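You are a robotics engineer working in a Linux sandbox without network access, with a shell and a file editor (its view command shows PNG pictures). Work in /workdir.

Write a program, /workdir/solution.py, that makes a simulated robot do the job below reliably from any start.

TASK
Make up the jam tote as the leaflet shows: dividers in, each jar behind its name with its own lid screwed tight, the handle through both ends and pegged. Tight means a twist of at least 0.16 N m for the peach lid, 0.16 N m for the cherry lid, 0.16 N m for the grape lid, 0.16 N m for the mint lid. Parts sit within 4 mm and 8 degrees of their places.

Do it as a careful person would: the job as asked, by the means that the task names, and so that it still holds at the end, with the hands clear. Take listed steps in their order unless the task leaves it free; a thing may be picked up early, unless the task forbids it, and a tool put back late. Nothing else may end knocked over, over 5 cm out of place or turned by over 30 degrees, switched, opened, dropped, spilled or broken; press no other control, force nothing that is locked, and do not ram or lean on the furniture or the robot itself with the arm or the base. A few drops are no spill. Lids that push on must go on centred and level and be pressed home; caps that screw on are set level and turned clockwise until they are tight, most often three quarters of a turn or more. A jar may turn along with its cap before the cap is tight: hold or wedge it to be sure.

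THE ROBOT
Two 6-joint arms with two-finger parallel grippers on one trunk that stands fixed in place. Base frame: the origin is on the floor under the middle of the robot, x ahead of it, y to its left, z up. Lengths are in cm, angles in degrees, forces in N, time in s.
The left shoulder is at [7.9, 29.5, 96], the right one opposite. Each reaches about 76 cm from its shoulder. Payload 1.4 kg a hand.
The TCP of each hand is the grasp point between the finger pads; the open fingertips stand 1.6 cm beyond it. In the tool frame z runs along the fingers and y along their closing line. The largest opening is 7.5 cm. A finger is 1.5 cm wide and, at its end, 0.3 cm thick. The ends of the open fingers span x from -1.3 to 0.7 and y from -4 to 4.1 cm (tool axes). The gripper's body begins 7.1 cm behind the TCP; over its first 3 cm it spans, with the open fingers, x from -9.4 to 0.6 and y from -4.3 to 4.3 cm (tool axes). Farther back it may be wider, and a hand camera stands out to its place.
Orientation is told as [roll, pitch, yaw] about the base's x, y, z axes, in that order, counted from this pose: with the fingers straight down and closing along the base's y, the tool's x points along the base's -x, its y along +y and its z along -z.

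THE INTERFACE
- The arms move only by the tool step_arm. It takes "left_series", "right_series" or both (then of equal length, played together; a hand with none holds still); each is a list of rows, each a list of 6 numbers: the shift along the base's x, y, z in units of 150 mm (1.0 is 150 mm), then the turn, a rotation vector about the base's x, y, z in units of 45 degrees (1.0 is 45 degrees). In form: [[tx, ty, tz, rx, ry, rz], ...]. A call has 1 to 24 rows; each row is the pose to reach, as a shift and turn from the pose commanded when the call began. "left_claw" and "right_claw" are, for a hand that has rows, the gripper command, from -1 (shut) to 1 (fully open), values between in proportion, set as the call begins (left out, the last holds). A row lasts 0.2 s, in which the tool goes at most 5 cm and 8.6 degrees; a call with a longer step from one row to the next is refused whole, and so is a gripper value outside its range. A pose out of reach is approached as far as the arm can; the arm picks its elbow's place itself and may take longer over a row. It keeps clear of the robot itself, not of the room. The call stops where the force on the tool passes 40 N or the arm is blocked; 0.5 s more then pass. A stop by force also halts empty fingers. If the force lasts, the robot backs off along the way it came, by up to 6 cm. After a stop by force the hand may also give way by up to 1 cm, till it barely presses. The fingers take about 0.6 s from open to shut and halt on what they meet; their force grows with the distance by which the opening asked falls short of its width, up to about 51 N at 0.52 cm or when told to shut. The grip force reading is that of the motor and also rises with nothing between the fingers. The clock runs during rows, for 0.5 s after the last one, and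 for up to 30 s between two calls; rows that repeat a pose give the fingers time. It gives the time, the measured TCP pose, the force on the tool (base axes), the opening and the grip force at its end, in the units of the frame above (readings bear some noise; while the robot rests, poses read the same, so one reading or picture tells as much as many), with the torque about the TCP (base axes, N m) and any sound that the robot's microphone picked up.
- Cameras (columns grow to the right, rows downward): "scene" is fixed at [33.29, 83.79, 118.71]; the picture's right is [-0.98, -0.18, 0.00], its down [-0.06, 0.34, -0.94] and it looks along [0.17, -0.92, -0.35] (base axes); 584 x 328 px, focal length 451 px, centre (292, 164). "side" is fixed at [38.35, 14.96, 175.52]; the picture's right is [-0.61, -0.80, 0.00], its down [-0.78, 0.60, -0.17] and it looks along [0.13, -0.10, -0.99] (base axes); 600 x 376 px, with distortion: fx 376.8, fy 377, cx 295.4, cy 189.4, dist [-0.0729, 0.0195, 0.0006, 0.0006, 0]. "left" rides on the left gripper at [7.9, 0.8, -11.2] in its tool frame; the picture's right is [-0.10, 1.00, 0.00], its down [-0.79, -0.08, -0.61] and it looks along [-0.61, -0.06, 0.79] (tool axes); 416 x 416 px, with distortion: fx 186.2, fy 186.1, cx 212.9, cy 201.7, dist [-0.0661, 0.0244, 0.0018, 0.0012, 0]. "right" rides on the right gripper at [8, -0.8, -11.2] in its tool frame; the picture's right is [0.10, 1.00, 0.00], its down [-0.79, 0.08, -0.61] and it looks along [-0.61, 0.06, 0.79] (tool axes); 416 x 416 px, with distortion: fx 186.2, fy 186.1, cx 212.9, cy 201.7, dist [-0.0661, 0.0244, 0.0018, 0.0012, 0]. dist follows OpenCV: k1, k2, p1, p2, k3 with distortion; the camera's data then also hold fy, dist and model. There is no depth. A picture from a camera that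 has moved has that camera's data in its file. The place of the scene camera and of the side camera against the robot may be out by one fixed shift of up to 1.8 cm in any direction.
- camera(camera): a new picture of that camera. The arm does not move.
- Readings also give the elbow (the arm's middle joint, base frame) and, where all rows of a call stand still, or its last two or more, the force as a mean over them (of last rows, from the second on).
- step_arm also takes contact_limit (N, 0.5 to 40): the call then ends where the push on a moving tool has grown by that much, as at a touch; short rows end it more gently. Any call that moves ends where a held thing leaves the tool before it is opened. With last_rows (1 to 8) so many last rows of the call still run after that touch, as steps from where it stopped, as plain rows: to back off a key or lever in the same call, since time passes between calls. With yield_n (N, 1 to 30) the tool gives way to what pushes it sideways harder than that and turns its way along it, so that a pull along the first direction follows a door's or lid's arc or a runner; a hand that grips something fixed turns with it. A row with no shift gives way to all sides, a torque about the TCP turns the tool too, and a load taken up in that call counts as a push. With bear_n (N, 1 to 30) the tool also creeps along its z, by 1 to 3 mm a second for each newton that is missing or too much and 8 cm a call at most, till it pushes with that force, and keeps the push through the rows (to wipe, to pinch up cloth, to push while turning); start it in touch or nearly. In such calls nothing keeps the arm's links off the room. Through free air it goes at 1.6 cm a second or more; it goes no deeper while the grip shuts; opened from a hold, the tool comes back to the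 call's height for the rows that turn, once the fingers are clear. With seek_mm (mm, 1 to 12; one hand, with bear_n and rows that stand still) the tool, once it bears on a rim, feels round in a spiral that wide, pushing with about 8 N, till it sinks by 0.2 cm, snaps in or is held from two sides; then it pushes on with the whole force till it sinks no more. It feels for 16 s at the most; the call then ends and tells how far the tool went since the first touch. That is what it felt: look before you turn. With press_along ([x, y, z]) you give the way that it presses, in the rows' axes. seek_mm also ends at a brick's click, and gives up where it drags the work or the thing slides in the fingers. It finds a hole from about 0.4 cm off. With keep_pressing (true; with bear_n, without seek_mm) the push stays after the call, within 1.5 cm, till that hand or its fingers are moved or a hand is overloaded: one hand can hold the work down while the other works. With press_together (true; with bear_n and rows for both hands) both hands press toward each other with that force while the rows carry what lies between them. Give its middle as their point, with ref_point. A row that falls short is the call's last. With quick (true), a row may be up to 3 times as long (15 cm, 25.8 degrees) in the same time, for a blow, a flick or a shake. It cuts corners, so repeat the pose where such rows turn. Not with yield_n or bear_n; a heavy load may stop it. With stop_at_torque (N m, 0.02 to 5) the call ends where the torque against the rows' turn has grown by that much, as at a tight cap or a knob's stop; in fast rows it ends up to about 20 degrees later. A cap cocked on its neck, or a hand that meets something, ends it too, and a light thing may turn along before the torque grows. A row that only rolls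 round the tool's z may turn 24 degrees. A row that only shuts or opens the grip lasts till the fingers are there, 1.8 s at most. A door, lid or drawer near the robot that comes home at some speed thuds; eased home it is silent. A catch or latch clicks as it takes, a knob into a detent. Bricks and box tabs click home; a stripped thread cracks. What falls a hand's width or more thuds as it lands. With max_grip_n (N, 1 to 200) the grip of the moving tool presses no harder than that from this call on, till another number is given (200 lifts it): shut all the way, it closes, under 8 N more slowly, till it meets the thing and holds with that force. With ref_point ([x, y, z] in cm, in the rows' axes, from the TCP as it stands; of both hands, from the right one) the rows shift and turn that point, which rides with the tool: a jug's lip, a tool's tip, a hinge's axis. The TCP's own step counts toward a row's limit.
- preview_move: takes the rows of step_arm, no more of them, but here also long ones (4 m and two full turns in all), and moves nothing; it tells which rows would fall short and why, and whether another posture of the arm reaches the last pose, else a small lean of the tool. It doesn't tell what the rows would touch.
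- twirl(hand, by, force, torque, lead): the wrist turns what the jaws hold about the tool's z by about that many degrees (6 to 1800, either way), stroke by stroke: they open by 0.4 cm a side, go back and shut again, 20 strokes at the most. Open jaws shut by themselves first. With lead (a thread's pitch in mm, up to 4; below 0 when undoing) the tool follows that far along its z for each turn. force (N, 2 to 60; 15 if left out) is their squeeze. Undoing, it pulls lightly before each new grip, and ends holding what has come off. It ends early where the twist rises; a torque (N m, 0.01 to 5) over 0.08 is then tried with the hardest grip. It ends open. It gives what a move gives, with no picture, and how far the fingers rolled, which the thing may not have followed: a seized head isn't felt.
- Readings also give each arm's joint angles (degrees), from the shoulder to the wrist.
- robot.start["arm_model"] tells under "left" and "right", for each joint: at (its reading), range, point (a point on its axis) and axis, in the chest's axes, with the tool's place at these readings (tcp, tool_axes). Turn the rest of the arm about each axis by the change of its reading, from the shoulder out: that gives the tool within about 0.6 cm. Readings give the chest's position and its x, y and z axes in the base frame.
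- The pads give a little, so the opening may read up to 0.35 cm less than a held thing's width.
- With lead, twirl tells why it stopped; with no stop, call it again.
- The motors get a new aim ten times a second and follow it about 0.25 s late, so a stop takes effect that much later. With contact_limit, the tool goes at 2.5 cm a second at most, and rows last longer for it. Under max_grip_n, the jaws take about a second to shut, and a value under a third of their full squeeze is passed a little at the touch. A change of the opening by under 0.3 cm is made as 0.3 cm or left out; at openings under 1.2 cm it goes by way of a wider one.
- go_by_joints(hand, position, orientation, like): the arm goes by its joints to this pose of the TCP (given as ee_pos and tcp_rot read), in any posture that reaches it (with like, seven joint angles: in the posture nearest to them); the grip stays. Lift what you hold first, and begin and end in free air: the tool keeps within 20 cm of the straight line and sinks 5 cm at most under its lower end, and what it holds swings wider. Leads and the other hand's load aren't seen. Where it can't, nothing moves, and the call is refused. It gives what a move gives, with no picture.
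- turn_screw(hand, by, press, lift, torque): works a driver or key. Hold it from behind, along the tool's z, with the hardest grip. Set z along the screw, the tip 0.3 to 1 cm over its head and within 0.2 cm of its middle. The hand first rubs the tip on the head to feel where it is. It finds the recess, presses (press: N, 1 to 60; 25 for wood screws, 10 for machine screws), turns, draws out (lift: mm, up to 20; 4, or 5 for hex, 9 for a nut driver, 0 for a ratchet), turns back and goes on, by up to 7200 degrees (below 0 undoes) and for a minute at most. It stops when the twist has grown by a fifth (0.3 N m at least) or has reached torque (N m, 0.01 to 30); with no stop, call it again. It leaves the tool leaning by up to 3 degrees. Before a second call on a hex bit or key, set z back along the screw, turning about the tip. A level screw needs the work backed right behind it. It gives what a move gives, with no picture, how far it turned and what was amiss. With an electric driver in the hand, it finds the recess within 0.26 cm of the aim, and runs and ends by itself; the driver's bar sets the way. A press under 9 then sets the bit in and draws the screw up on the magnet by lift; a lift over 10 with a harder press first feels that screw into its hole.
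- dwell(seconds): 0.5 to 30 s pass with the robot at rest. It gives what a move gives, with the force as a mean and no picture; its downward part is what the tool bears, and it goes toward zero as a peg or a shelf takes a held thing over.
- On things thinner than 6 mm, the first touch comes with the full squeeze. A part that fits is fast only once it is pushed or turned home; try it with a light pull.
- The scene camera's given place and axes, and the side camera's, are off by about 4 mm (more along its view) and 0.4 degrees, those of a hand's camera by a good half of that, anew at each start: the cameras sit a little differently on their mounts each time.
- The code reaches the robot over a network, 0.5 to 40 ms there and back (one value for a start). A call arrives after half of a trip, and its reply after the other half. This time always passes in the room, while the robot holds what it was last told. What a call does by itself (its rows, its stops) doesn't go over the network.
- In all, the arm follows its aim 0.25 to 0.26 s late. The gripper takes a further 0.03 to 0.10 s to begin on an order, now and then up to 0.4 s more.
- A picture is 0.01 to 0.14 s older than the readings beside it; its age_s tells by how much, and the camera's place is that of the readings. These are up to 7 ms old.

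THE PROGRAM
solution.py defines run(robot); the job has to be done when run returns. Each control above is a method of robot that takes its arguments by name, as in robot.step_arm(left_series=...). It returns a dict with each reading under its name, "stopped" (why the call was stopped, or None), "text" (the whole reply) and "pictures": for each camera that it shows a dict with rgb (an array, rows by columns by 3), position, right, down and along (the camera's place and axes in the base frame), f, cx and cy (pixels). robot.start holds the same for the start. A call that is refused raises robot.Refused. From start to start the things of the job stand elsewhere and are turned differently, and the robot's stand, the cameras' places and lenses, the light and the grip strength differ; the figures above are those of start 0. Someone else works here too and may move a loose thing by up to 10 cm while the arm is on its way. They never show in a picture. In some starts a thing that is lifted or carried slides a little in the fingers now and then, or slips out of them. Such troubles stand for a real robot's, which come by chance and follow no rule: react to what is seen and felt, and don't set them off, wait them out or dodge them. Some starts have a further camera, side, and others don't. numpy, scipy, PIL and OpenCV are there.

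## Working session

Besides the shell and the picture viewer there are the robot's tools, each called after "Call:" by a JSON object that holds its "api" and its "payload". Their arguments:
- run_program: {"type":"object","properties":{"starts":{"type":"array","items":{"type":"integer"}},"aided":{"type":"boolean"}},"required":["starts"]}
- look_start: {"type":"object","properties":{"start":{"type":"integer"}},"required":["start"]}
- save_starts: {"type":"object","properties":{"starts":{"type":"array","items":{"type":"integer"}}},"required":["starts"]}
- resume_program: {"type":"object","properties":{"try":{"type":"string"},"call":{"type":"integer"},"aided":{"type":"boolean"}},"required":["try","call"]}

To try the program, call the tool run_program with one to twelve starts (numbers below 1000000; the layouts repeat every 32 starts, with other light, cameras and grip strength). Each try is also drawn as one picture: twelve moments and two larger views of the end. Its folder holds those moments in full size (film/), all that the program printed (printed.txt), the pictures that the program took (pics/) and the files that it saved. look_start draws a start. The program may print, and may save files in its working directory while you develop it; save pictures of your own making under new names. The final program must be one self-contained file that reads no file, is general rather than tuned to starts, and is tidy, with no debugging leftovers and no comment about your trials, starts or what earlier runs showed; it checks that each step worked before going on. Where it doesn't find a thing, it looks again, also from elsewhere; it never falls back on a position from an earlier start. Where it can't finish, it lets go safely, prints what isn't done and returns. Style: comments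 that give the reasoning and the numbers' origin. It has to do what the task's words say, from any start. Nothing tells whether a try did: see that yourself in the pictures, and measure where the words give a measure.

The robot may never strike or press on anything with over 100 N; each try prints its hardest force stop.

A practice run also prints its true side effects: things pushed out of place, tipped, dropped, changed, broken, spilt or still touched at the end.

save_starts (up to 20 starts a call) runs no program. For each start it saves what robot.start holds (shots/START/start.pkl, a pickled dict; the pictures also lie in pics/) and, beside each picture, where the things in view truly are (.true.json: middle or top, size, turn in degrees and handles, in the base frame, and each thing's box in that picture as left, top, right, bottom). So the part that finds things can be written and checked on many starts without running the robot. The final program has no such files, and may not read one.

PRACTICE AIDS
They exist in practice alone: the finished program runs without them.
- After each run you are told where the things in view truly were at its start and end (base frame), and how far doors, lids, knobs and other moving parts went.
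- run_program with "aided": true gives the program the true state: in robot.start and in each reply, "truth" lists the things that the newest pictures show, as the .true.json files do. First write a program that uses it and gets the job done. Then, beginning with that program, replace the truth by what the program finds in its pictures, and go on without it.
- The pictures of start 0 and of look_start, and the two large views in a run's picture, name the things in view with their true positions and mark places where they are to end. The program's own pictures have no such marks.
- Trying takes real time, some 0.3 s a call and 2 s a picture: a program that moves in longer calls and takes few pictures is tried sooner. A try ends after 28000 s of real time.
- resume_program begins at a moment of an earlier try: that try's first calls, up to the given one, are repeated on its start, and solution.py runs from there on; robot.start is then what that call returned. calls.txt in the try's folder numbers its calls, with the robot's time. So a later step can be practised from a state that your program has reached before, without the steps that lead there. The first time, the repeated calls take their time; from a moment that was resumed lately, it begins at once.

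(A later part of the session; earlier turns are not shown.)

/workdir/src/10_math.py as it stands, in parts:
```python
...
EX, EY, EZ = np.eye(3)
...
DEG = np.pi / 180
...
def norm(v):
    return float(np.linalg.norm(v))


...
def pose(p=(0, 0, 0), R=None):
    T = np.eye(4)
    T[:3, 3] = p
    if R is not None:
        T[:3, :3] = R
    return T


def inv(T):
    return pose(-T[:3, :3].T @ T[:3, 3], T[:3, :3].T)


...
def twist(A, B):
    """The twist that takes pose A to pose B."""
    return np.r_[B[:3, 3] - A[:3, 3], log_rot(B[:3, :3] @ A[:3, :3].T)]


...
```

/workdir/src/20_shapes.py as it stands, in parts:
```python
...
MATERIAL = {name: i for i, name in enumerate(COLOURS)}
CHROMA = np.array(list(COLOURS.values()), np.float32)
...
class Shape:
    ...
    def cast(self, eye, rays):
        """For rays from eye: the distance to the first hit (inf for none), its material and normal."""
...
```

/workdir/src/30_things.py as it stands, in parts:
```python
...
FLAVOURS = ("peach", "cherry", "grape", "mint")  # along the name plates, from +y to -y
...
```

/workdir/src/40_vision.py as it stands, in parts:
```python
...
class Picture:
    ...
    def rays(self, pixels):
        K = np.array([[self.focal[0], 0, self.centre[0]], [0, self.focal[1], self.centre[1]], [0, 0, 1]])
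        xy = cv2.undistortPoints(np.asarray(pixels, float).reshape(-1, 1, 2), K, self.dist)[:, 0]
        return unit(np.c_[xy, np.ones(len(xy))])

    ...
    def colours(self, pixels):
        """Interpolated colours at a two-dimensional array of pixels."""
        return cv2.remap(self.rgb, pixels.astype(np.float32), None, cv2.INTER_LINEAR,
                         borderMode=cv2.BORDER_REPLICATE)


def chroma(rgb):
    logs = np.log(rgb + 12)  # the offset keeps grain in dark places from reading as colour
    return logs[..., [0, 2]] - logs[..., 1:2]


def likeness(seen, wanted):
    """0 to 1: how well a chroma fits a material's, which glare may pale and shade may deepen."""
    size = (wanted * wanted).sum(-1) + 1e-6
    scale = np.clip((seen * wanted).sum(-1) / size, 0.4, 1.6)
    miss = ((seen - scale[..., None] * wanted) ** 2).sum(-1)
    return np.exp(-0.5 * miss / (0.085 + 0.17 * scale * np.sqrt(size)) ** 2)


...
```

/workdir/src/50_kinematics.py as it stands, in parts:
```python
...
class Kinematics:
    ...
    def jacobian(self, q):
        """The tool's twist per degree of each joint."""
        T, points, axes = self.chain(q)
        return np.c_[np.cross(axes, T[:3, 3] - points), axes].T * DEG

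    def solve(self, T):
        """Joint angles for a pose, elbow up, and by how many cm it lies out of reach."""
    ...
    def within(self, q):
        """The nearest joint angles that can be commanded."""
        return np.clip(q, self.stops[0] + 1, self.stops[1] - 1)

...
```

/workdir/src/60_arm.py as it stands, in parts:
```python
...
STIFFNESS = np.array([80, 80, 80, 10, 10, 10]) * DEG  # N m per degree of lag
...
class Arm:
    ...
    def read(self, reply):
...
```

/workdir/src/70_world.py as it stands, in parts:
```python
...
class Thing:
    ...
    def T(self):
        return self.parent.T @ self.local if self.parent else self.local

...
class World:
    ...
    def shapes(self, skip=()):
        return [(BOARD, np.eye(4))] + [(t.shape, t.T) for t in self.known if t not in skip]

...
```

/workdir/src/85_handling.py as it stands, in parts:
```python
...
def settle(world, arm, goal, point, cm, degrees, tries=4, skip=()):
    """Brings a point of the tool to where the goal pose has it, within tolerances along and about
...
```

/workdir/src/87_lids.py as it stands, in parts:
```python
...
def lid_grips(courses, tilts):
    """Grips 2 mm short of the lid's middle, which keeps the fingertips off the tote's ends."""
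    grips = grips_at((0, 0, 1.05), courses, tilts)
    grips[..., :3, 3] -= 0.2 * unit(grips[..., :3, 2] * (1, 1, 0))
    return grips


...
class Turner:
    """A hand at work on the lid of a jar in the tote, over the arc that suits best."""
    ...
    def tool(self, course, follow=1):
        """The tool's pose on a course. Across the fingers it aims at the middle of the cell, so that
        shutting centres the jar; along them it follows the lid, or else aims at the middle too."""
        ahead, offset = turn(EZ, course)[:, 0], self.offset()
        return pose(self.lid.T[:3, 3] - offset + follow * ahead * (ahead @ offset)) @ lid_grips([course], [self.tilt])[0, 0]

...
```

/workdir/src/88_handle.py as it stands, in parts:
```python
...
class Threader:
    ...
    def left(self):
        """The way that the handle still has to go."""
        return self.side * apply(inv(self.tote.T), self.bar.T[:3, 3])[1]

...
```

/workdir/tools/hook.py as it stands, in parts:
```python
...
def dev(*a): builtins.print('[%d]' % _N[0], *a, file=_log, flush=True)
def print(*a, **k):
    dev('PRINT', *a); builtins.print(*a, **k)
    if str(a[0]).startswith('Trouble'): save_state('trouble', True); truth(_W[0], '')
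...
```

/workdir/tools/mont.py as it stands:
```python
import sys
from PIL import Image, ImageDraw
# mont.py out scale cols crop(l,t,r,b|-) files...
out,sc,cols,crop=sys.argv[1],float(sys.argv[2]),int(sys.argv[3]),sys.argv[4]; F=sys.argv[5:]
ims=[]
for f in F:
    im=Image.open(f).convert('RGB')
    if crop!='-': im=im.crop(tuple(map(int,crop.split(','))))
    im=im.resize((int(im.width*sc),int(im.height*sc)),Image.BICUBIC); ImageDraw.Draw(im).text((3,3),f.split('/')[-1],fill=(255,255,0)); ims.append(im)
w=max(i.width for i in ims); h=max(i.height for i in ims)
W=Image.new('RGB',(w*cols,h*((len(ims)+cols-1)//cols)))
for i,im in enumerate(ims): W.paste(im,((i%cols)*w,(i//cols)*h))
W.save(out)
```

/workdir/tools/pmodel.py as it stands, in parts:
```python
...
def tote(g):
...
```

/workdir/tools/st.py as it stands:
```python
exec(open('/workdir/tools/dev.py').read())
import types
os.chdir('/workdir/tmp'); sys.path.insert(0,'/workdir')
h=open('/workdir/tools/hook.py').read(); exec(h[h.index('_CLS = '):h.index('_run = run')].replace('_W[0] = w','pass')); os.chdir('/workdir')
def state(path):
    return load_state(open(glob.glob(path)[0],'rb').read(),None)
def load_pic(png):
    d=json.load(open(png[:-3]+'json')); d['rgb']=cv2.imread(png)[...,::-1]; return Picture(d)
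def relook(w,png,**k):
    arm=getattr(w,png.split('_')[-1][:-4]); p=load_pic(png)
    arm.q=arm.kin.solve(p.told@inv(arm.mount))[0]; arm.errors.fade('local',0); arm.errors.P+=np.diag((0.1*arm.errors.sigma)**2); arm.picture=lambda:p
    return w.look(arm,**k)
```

```bash
cd /workdir
python3 - <<'E'
import re,glob,collections,numpy as np
for f in sorted(glob.glob('/workdir/runs/039_start*/dev.txt')):
    d=collections.defaultdict(list)
    for l in open(f):
        for m in re.finditer(r'\| ([a-z ]+) (\d\.\d+)/(\d+)',l):
            if int(m[3])>=20: d[m[1]].append(float(m[2]))
    print(f.split('/')[-2][-3:],*['%s %.2f/%.2f'%(k[:2]+k.split()[-1][0],np.median(v),min(v)) for k,v in sorted(d.items())])
E
for s in 112 115; do grep -B7 "PRINT.*get round" runs/039_start$s/dev.txt | grep -v "TROUBLE\|STATE\|TRUTH" | cut -c1-200; done
python3 tools/mont.py tmp/m.png 0.8 1 - runs/039_start113/look0718.jpg runs/039_start113/look0206.jpg
```

```text
112 chj 0.60/0.56 did 0.77/0.70 grj 0.47/0.36 mij 0.62/0.57 mil 0.61/0.51 pej 0.70/0.55 pel 0.78/0.66 tot 0.84/0.66
113 chj 0.58/0.33 chl 0.73/0.53 did 0.52/0.41 grj 0.35/0.22 grl 0.51/0.26 hah 0.83/0.59 mij 0.58/0.38 mil 0.46/0.40 pej 0.61/0.49 pel 0.60/0.51 pep 0.79/0.62 tot 0.81/0.36
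114 chj 0.57/0.50 did 0.61/0.51 grj 0.47/0.40 mij 0.59/0.50 mil 0.54/0.43 pej 0.55/0.45 pel 0.68/0.61 tot 0.80/0.57
115 chj 0.61/0.52 did 0.68/0.59 grj 0.46/0.44 mij 0.61/0.45 mil 0.50/0.35 pej 0.72/0.63 pel 0.77/0.73 tot 0.83/0.66
116
117 chj 0.67/0.54 did 0.67/0.55 grj 0.59/0.53 mij 0.67/0.62 mil 0.53/0.42 pej 0.70/0.53 pel 0.71/0.45 tot 0.85/0.62
118 chj 0.58/0.36 chl 0.63/0.55 did 0.62/0.50 grj 0.52/0.24 grl 0.58/0.47 hah 0.90/0.80 mij 0.63/0.49 mil 0.46/0.40 pej 0.69/0.46 pel 0.70/0.45 pep 0.79/0.54 tot 0.82/0.72
119 chj 0.57/0.51 did 0.64/0.49 grj 0.50/0.43 mij 0.61/0.53 mil 0.64/0.50 pej 0.63/0.41 pel 0.72/0.63 tot 0.85/0.66
120 chj 0.61/0.55 did 0.79/0.52 grj 0.48/0.40 mij 0.61/0.56 mil 0.63/0.52 pej 0.67/0.47 pel 0.71/0.66 tot 0.84/0.69
121 chj 0.62/0.49 did 0.67/0.55 grj 0.46/0.35 mij 0.59/0.47 mil 0.58/0.42 pej 0.65/0.54 pel 0.71/0.66 tot 0.83/0.65
122 chj 0.70/0.38 chl 0.74/0.69 did 0.78/0.70 grj 0.55/0.33 grl 0.47/0.39 hah 0.94/0.77 mij 0.70/0.62 mil 0.60/0.52 pej 0.68/0.58 pel 0.76/0.54 pep 0.73/0.43 tot 0.86/0.74
123 chj 0.59/0.50 did 0.82/0.72 grj 0.46/0.38 mij 0.71/0.62 mil 0.63/0.51 pej 0.64/0.55 pel 0.75/0.69 tot 0.86/0.69
[12] look True 0.1s r 0.77/256 [0.36 0.25 0.04]
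[12] survey calls 12 7.3s 
[14] travel calls 1 0.0s left at [-11.18   7.5    6.62] course 0 tilt 50 q [-42. -55.  96.  13. -34. -27.] err [-0.04  0.05 -0.21]
[15] look True 0.4s l 0.77/1312 [-0.4   0.37 -0.05] | divider 0.70/40 [ 0.23  0.01  0.    0.01  0.   -0.24]
[18] look True 0.4s l 0.72/1109 [ 0.01  0.08 -0.01] | divider 0.77/36 [-0.01  0.    0.   -0.02  0.02  0.04]
[30] settle calls 12 0.2s (False, array([ 0.11,  0.03,  0.26,  0.24, -0.42, -0.08]))
[30] PRINT Trouble (put the left divider in): the fingers do not get round the divider
--
[90] verify divider [-0.08 -0.05 -0.02] 0.15994927305472842 (0.8738545661185735, 45)
[93] travel calls 2 0.3s left at [ 4.42 22.13  9.12] course 25 tilt 60 q [-22. -42.  73.  14. -42. -25.] err [-0.02  0.    0.04]
[94] look True 0.2s l 0.75/367 [0.01 0.08 0.02] | peach jar 0.67/108 [-0.01  0.03  0.   -0.02 -0.02  0.  ]
[97] look True 0.2s l 0.67/255 [-0.05 -0.02 -0.03] | peach jar 0.55/47 [ 0.01 -0.    0.    0.01  0.02 -0.  ]
[109] settle calls 12 0.2s (False, array([ 0.13, -0.  ,  0.38, -0.36, -0.39, -0.09]))
[109] PRINT Trouble (put the peach jar behind its name): the fingers do not get round the peach jar
[96] verify peach jar [-0.01  0.05 -0.03] 0.6464950309291949 (0.8224192867539646, 37)
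[98] travel calls 1 0.1s left at [10.79 16.86  9.2 ] course -30 tilt 55 q [-13. -40.  66.   5.  14.   9.] err [-0.1  -0.25  0.  ]
[99] look True 0.2s l 0.75/464 [0.03 0.05 0.08] | mint jar 0.63/108 [ 0.1   0.02 -0.   -0.04 -0.01  0.  ]
[102] look True 0.2s l 0.77/450 [0.02 0.04 0.02] | mint jar 0.65/91 [ 0.02 -0.04 -0.01 -0.    0.02 -0.  ]
[114] settle calls 12 0.2s (False, array([ 0.06,  0.04,  0.42, -0.58, -0.47,  0.01]))
[114] PRINT Trouble (put the mint jar behind its name): the fingers do not get round the mint jar
--
[117] look True 0.5s r 0.80/1745 [-0.02  0.02 -0.02] | tote 0.83/1122 [ 0.02  0.    0.    0.02 -0.    0.12]
[117] recover calls 3 1.0s 
[118] travel calls 1 0.0s left at [11.02 17.    9.18] course -45 tilt 55 q [-10. -36.  58.  14.  28.  21.] err [-0.13 -0.16  0.04]
[119] look True 0.3s l 0.72/527 [0.03 0.01 0.05] | mint jar 0.60/112 [ 0.    0.01 -0.   -0.05 -0.01  0.  ]
[122] look True 0.2s l 0.76/481 [-0.02 -0.05 -0.01] | mint jar 0.60/95 [ 0.01 -0.02 -0.    0.   -0.01  0.  ]
[134] settle calls 12 0.2s (False, array([ 0.04,  0.04,  0.38, -0.16, -0.28, -0.11]))
[134] PRINT Trouble (put the mint jar behind its name): the fingers do not get round the mint jar
```

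View /workdir/tmp/m.png

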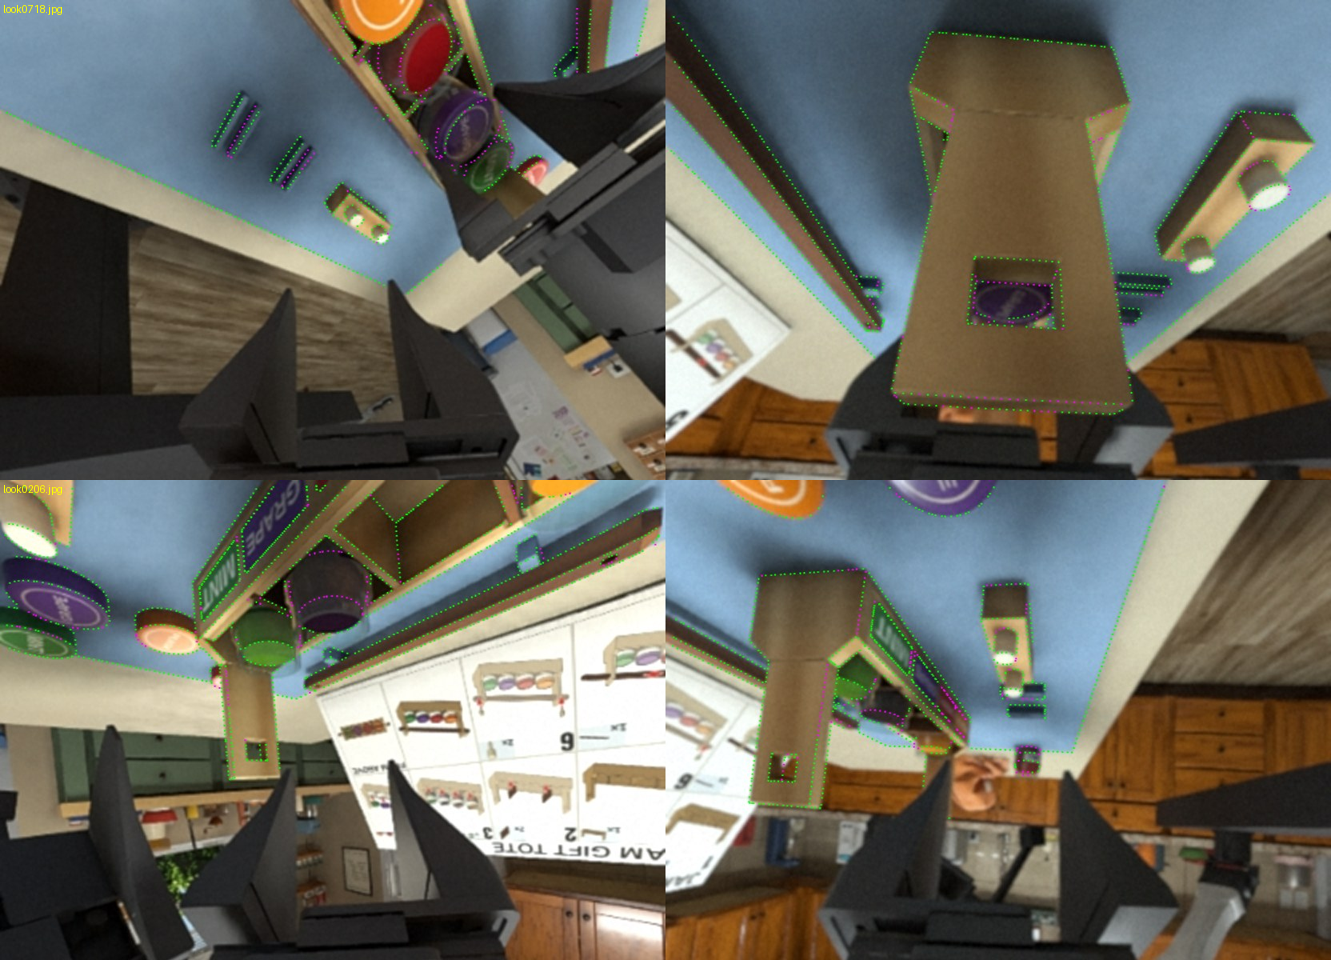

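```bash
cd /workdir && grep -E "^\[(10[3-9]|11[0-4])\]" runs/039_start115/moves.txt | sed -e 's/first \[[^]]*\]//' | cut -c1-230; grep -n -A12 "^COLOURS\|^MATERIAL\|^CHROMA" src/20_shapes.py | head -30
cat > tmp/t9.py <<'E'
exec(open('/workdir/tools/st.py').read())
import collections
res=collections.defaultdict(list)
for s in (112,113,114,115,117,118,119,120,121,122,123):
    for tag in ('put-the-right-div','put-the-cherry'):
        f=glob.glob(f'runs/039_start{s}/state_*{tag}*')[0]; n=int(f.split('state_')[1][:4]); w=state(f)
        pics=sorted(glob.glob(f'runs/039_start{s}/pics/*.png'),key=lambda p:int(os.path.basename(p).split('_')[0]))
        for png in [p for p in pics if n-6<=int(os.path.basename(p).split('_')[0])<=n+3][-3:]:
            if not relook(w,png): continue
            p,cam,hands=w.views[-1]
            px=np.stack(np.meshgrid(np.arange(4,412,2.),np.arange(4,300,2.)),-1); far,mat,_,_=cast(w.shapes()+hands,cam,p.rays(px))
            mat=mat.reshape(px.shape[:2]); rgb=p.colours(px)
            for name in ('grape jam','grape','mint jam','mint','cherry jam','cherry','peach jam','peach','walnut'):
                m=cv2.erode((mat==MATERIAL[name]).astype(np.uint8),np.ones((3,3)))>0
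                if m.sum()>25: res[name].append((s,*np.median(rgb[m],0),*np.median(chroma(rgb[m]),0),likeness(chroma(rgb[m]),CHROMA[MATERIAL[name]]).mean()))
for name,v in res.items():
    v=np.array(v); print(name,CHROMA[MATERIAL[name]].round(2),'n',len(v),'rgb',np.median(v[:,1:4],0),'chroma pct',np.percentile(v[:,4:6],[5,50,95],axis=0).round(2).tolist(),'like',np.percentile(v[:,6],[5,25,50]).round(2))
for s in np.unique(np.array(res['grape jam'])[:,0]): v=np.array(res['grape jam']); print(int(s),v[v[:,0]==s][:,1:].mean(0).round(2))
E
OMP_NUM_THREADS=1 python3 tmp/t9.py
```

```text
[103] l q [-12.8 -34.9  65.2   0.6  15.3   9.4] asked [ 0.    1.23 -2.35  0.94  1.51  0.  ]  miss [ 0.01 -0.3   0.84 -0.88 -0.26  0.06] j 011110 xyz miss [-0.06  0.11 -0.  ] F [-4.3  0.6  1. ]
[104] l q [-12.8 -34.9  66.7   0.2  14.1   9.5] asked [-0.01 -0.5   1.36 -0.22 -1.04 -0.06]  miss [-0.    0.49  0.06 -0.16 -0.19  0.16] j 011110 xyz miss [-0.08  0.09 -0.51] F [ 3.3 -0.4 -0.9]
[105] l q [-12.9 -34.5  64.4   1.2  15.4   7.7] asked [ 0.    0.3  -2.26  1.28  1.48 -1.62]  miss [-0.07  0.07  0.01 -0.34 -0.14 -0.12] j 011111 xyz miss [ 0.07 -0.06  0.02] F [-3.1  1.5  0.2]
[106] l q [-12.9 -34.9  66.1   0.7  14.4   9.3] asked [ 0.07 -0.87  2.19 -0.76 -1.16  1.62]  miss [-0.07  0.48 -0.48  0.33  0.12 -0.02] j 011111 xyz miss [-0.01 -0.11 -0.28] F [ 2.8 -0.9 -2. ]
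[107] l q [-12.9 -34.7  64.4   1.7  15.3   9.4] asked [ 0.    0.29 -1.7   0.76  0.9   0.  ]  miss [-0.02 -0.04 -0.05  0.18  0.01  0.07] j 011110 xyz miss [-0.02 -0.02  0.03] F [-2.6  0.2  0.5]
[108] l q [-12.9 -35.1  66.9   0.1  14.    9.5] asked [ 0.02 -0.76  2.25 -1.28 -1.31 -0.07]  miss [-0.    0.35  0.26 -0.34 -0.04  0.13] j 011110 xyz miss [-0.11  0.05 -0.43] F [ 2.5 -0.7 -0.9]
[109] l q [-13.  -34.5  64.5   1.4  13.7   8. ] asked [ 0.    0.44 -2.44  1.43  0.   -1.64]  miss [-0.06  0.1   0.03 -0.12 -0.27  0.14] j 011101 xyz miss [ 0.01  0.02 -0.1 ] F [-4.   1.9  1.2]
[110] l q [-13.  -35.   66.6   0.4  13.4   9.3] asked [ 0.06 -0.9   2.17 -0.98  0.27  1.36]  miss [-0.07  0.45 -0.08  0.03 -0.58  0.  ] j 011101 xyz miss [-0.04  0.1  -0.44] F [ 2.7 -0.3 -0.6]
[111] l q [-13.  -34.8  64.3   1.9  15.2   9.4] asked [ 0.    0.32 -2.09  1.07  1.63  0.  ]  miss [ 0.   -0.13 -0.19  0.39  0.17  0.11] j 011110 xyz miss [-0.   -0.04  0.15] F [-2.8  1.9  0.5]
[112] l q [-13.  -35.2  66.8   0.3  13.5   9.5] asked [-0.   -0.67  2.39 -1.49 -1.47 -0.11]  miss [-0.01  0.22  0.15 -0.07 -0.21  0.18] j 011110 xyz miss [-0.09  0.09 -0.31] F [ 3.6 -0.5 -1.3]
[113] l q [-12.9 -34.7  64.3   1.6  15.    7.9] asked [ 0.    0.58 -2.36  1.19  1.47 -1.63]  miss [ 0.03 -0.01 -0.12  0.05  0.07  0.03] j 011111 xyz miss [ 0.05 -0.    0.08] F [-3.2  0.5  0.5]
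[114] l q [-13.  -34.9  66.1   1.   13.7   9.6] asked [-0.03 -0.79  2.32 -1.15 -1.37  1.47]  miss [-0.05  0.6  -0.6   0.64  0.03  0.26] j 011111 xyz miss [-0.04 -0.03 -0.41] F [ 3.8  0.2 -1.2]
8:COLOURS = {"board": (-0.24, 0.27), "wood": (0.24, -0.48), "walnut": (0.40, -0.17),
9-           "peg": (0.08, -0.17), "table": (0.04, -0.12), "grey": (0.02, 0.02),
10-           "peach": (0.52, -0.80), "cherry": (1.10, 0.05), "grape": (0.42, 0.78),
11-           "mint": (-0.62, -0.55), "peach jam": (0.48, -0.95), "cherry jam": (0.95, 0.05),
12-           "grape jam": (0.32, 0.50), "mint jam": (-0.45, -0.85), "unknown": (0, 0)}
13:MATERIAL = {name: i for i, name in enumerate(COLOURS)}
14:CHROMA = np.array(list(COLOURS.values()), np.float32)
15-UNKNOWN = MATERIAL["unknown"]
16-EDGE_STEP = 0.12  # between edge samples: under 2 px at the nearest working distance
17-
18-
19-class Shape:
20-    def __init__(self):
21-        self.solids, self.points, self.tangents, self.cones, self.corners = [], [], [], [], []
22-
23-    def line(self, a, b):
24-        n = max(1, int(norm(b - a) / EDGE_STEP + 0.37))
25-        self.points.append(a + np.outer((np.arange(n) + 0.5) / n, b - a))
26-        self.tangents.append(np.tile(unit(b - a), (n, 1)))
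grape jam [0.32 0.5 ] n 27 rgb [48. 40. 38.] chroma pct [[0.08, -0.35], [0.13, -0.1], [0.3, 0.17]] like [0.03 0.13 0.16]
grape [0.42 0.78] n 45 rgb [66. 47. 95.] chroma pct [[0.2, 0.45], [0.3, 0.6], [0.36, 0.72]] like [0.77 0.82 0.84]
mint [-0.62 -0.55] n 45 rgb [ 73.  100.   74.5] chroma pct [[-0.53, -0.49], [-0.42, -0.38], [-0.23, -0.22]] like [0.77 0.79 0.82]
cherry [1.1  0.05] n 40 rgb [103.    35.25  36.75] chroma pct [[0.28, -0.09], [0.89, 0.0], [1.02, 0.03]] like [0.51 0.79 0.86]
peach [ 0.52 -0.8 ] n 43 rgb [221. 147.  71.] chroma pct [[0.05, -0.72], [0.37, -0.5], [0.47, -0.07]] like [0.28 0.62 0.83]
mint jam [-0.45 -0.85] n 41 rgb [68.  97.  41.5] chroma pct [[-0.45, -0.82], [-0.34, -0.68], [-0.19, -0.4]] like [0.75 0.89 0.93]
walnut [ 0.4  -0.17] n 42 rgb [68.5  49.25 37.5 ] chroma pct [[0.24, -0.32], [0.29, -0.23], [0.34, -0.17]] like [0.54 0.67 0.72]
cherry jam [0.95 0.05] n 24 rgb [70.5  50.   27.25] chroma pct [[0.17, -0.49], [0.27, -0.44], [0.3, -0.08]] like [0.01 0.01 0.02]
peach jam [ 0.48 -0.95] n 14 rgb [180.25 120.    37.5 ] chroma pct [[0.27, -1.3], [0.41, -0.86], [0.44, -0.43]] like [0.63 0.86 0.92]
112 [53.25 42.75 38.    0.21 -0.19  0.18]
113 [36.5  30.25 30.5   0.14 -0.1   0.25]
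114 [58.25 50.5  46.5   0.14 -0.12  0.16]
115 [54.67 47.   44.33  0.13 -0.06  0.25]
117 [55.25 47.   45.    0.13 -0.11  0.15]
118 [52.   42.5  51.    0.16  0.09  0.51]
119 [39.5  35.5  34.    0.08  0.    0.25]
120 [45.67 37.67 37.67  0.13 -0.09  0.2 ]
121 [44.5  39.5  37.5   0.11 -0.08  0.27]
122 [54.   45.5  42.5   0.14 -0.11  0.17]
123 [54.   41.   42.5   0.16 -0.04  0.26]
```

```bash
cd /workdir
cat > tmp/t10.py <<'E'
exec(open('/workdir/tools/st.py').read())
import re
for s in (112,113,114,115,117,118,120,122):
    dv=open(f'runs/039_start{s}/dev.txt').read().split('\n'); mv={int(l[1:l.index(']')]):l for l in open(f'runs/039_start{s}/moves.txt')}
    for fl in FLAVOURS:
        f=glob.glob(f'runs/039_start{s}/state_*set-the-{fl}*')
        if not f: continue
        w=state(f[0]); w.tote.astray=False
        l=[l for l in dv if f'turner {fl}' in l][-1 if fl=='grape' else 0]; p=l.split(); arm=getattr(w,p[3]); tilt,a,b=map(float,p[4:7]); n0=int(p[0][1:-1])
        tr=Turner.__new__(Turner); tr.world,tr.flavour,tr.lid,tr.jar,tr.arm,tr.tilt=w,fl,w.lids[fl],w.jars[fl],arm,tilt; tr.centre=inv(lid_grips([0],[tilt])[0,0])[:3,3]
        b=max(b,a-24); out=[]
        Q=arm.solve(np.array([tr.tool(c,0) for c in (a,b)]))[0]; C=[]
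        for q in Q:
            F=-24*EZ; wr=np.r_[F*0.01,np.cross(arm.pose(q)[:3,:3]@tr.centre,F)/100]/DEG
            d=arm.jacobian(q).T@wr*(1/STIFFNESS+arm.errors['sag']); c=arm.kin.within((q+d)[None])[0]; C.append(c)
            x=twist(arm.kin.pose(q),arm.kin.pose(c)); out.append('%.1fcm %.0fdeg'%(norm(x[:3]),norm(x[3:])/DEG))
        seg=[x for x in dv if x.startswith('[') and n0<int(x[1:x.index(']')])<n0+220]; seg=seg[:next((i for i,x in enumerate(seg) if 'STATE' in x),None)]
        print(s,fl,arm.side[0],tilt,'stops',sum('STOPPED' in x for x in seg),out,'q',Q[1].round(),'dq stroke',(Q[1]-Q[0]).round(),'lead',d.round(),'clip',(c-q-d).round().any(),'tcp move %.2f'%norm((arm.kin.pose(Q[0])-arm.kin.pose(Q[1]))[:3,3]))
E
OMP_NUM_THREADS=1 python3 tmp/t10.py; python3 -c "
exec(open('/workdir/tools/st.py').read())
w=state('runs/039_start120/state_*set-the-mint*'); k=w.left.kin; print(k.tip,k.lengths,k.stops)"
```

```text
112 peach r 45.0 stops 0 ['19.8cm 33deg', '22.0cm 37deg'] q [ 32. -38.  60.  22. -13. -19.] dq stroke [  4.  -7.  15. -17.  18.  23.] lead [ 0. 10.  7. 20.  3. -0.] clip False tcp move 0.40
112 mint l 60.0 stops 15 ['28.4cm 47deg', '26.6cm 44deg'] q [-34. -23.  42.  20.  26.  22.] dq stroke [  4.   5. -11.  10.  18.  12.] lead [-0. 11.  8. 24. -6. -0.] clip False tcp move 0.37
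113 peach r 45.0 stops 0 ['18.3cm 31deg', '20.9cm 36deg'] q [ 26. -44.  73.  16. -19. -17.] dq stroke [  4.  -7.  15. -19.  17.  25.] lead [ 0. 10.  7. 20.  4. -0.] clip False tcp move 0.44
113 cherry r 40.0 stops 0 ['15.5cm 27deg', '17.9cm 31deg'] q [ 14. -48.  76.  24. -22. -25.] dq stroke [  3.  -7.  15. -20.  13.  26.] lead [ 0.  9.  7. 16.  5. -0.] clip False tcp move 0.41
113 grape r 25.0 stops 0 ['11.8cm 18deg', '13.1cm 21deg'] q [ 17. -38.  52.  55. -20. -43.] dq stroke [  1.  -7.  14. -16.   6.  26.] lead [ 0.  8.  6.  7.  4. -0.] clip False tcp move 0.24
113 mint r 45.0 stops 0 ['13.6cm 24deg', '12.0cm 19deg'] q [ 25. -30.  41.  77.  43.  91.] dq stroke [  0.  11. -22.  25.   2.  21.] lead [  0.   8.   5.  -0. -14.  -0.] clip False tcp move 0.25
114 peach r 50.0 stops 0 ['23.0cm 38deg', '24.8cm 42deg'] q [ 36. -32.  53.  21.  -8.  -9.] dq stroke [  4.  -6.  13. -13.  17.  17.] lead [ 0. 11.  7. 23.  3. -0.] clip False tcp move 0.30
114 mint l 45.0 stops 18 ['23.1cm 39deg', '21.3cm 35deg'] q [-31. -29.  42.  37.  27.  32.] dq stroke [  4.   6. -13.  14.  19.  22.] lead [-0. 11.  7. 17. -7. -0.] clip False tcp move 0.40
115 peach r 45.0 stops 0 ['19.5cm 33deg', '21.9cm 37deg'] q [ 32. -42.  68.  15. -14.  -8.] dq stroke [  4.  -6.  14. -16.  18.  23.] lead [ 0. 10.  7. 20.  3. -0.] clip False tcp move 0.61
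115 mint l 55.0 stops 15 ['27.2cm 45deg', '25.2cm 42deg'] q [-34. -30.  52.  14.  29.  21.] dq stroke [ 4.  4. -9. 10. 19. 16.] lead [-0. 11.  7. 22. -7. -0.] clip False tcp move 0.46
117 peach r 55.0 stops 0 ['26.0cm 43deg', '27.6cm 45deg'] q [ 40. -27.  48.  16.  -7.  -8.] dq stroke [  4.  -5.  10. -10.  17.  13.] lead [ 0. 12.  8. 26.  2. -0.] clip False tcp move 0.31
117 mint l 45.0 stops 20 ['21.7cm 38deg', '19.5cm 34deg'] q [-26. -29.  43.  45.  30.  37.] dq stroke [  4.   7. -15.  17.  18.  23.] lead [-0. 11.  6. 15. -9. -0.] clip False tcp move 0.27
118 peach r 50.0 stops 0 ['24.7cm 41deg', '26.2cm 43deg'] q [ 39. -27.  43.  24.  -9.  -2.] dq stroke [  3.  -5.  11. -10.  15.  14.] lead [ 0. 12.  8. 23.  2.  0.] clip False tcp move 0.31
118 cherry l 30.0 stops 0 ['16.0cm 28deg', '14.9cm 25deg'] q [-20. -38.  54.  51.  19.  34.] dq stroke [ 2.  4. -8. 10. 12. 24.] lead [-0.  9.  6. 10. -5.  0.] clip False tcp move 0.30
118 grape l 50.0 stops 0 ['22.8cm 40deg', '21.2cm 38deg'] q [-22. -46.  79.  11.  23.  18.] dq stroke [ 5.  3. -6.  8. 22. 20.] lead [-0. 10.  7. 21. -6.  0.] clip False tcp move 0.43
118 mint l 45.0 stops 17 ['21.6cm 37deg', '19.4cm 33deg'] q [-26. -35.  54.  35.  30.  32.] dq stroke [  4.   6. -13.  16.  18.  23.] lead [-0. 10.  6. 16. -8.  0.] clip False tcp move 0.38
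120 peach r 45.0 stops 0 ['19.7cm 33deg', '22.0cm 37deg'] q [ 32. -40.  65.  18. -13. -13.] dq stroke [  4.  -7.  14. -17.  18.  23.] lead [ 0. 10.  7. 20.  3. -0.] clip False tcp move 0.47
120 mint l 60.0 stops 17 ['28.2cm 47deg', '26.2cm 44deg'] q [-34. -24.  45.  17.  27.  18.] dq stroke [  4.   5. -11.  11.  21.  14.] lead [-0. 11.  8. 24. -6.  0.] clip False tcp move 0.31
122 peach r 50.0 stops 0 ['24.4cm 40deg', '25.9cm 42deg'] q [ 41. -27.  42.  23.  -6.  -6.] dq stroke [  4.  -5.  11. -10.  18.  16.] lead [ 0. 11.  8. 23.  1. -0.] clip False tcp move 0.33
122 cherry l 30.0 stops 0 ['16.2cm 27deg', '15.1cm 25deg'] q [-20. -41.  59.  45.  22.  39.] dq stroke [ 2.  4. -7.  9. 12. 24.] lead [-0.  9.  6. 10. -5. -0.] clip False tcp move 0.33
122 grape l 45.0 stops 0 ['21.3cm 37deg', '20.5cm 36deg'] q [-24. -48.  79.  12.  20.  19.] dq stroke [ 5.  1. -3.  4. 20. 21.] lead [-0.  9.  7. 20. -4. -0.] clip False tcp move 0.49
122 mint l 45.0 stops 0 ['21.5cm 37deg', '19.1cm 32deg'] q [-26. -37.  57.  32.  34.  40.] dq stroke [  4.   6. -14.  17.  18.  24.] lead [-0. 10.  6. 15. -9. -0.] clip False tcp move 0.49
[ 4.4   0.   16.62] [ 2.   26.4  25.23  7.4 ] [[-173.03 -178.01  -11.75  -74.24  -88.   -118.01]
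 [ 147.97   27.99  161.25  101.76   88.    117.99]]
```

```bash
cd /workdir && wc -l src/*.py
```

```text
   107 src/10_math.py
   139 src/20_shapes.py
   122 src/30_things.py
   283 src/40_vision.py
   105 src/50_kinematics.py
   270 src/60_arm.py
   273 src/70_world.py
   158 src/75_paths.py
   131 src/80_looking.py
   392 src/85_handling.py
   168 src/87_lids.py
   161 src/88_handle.py
   151 src/90_job.py
  2460 total
```

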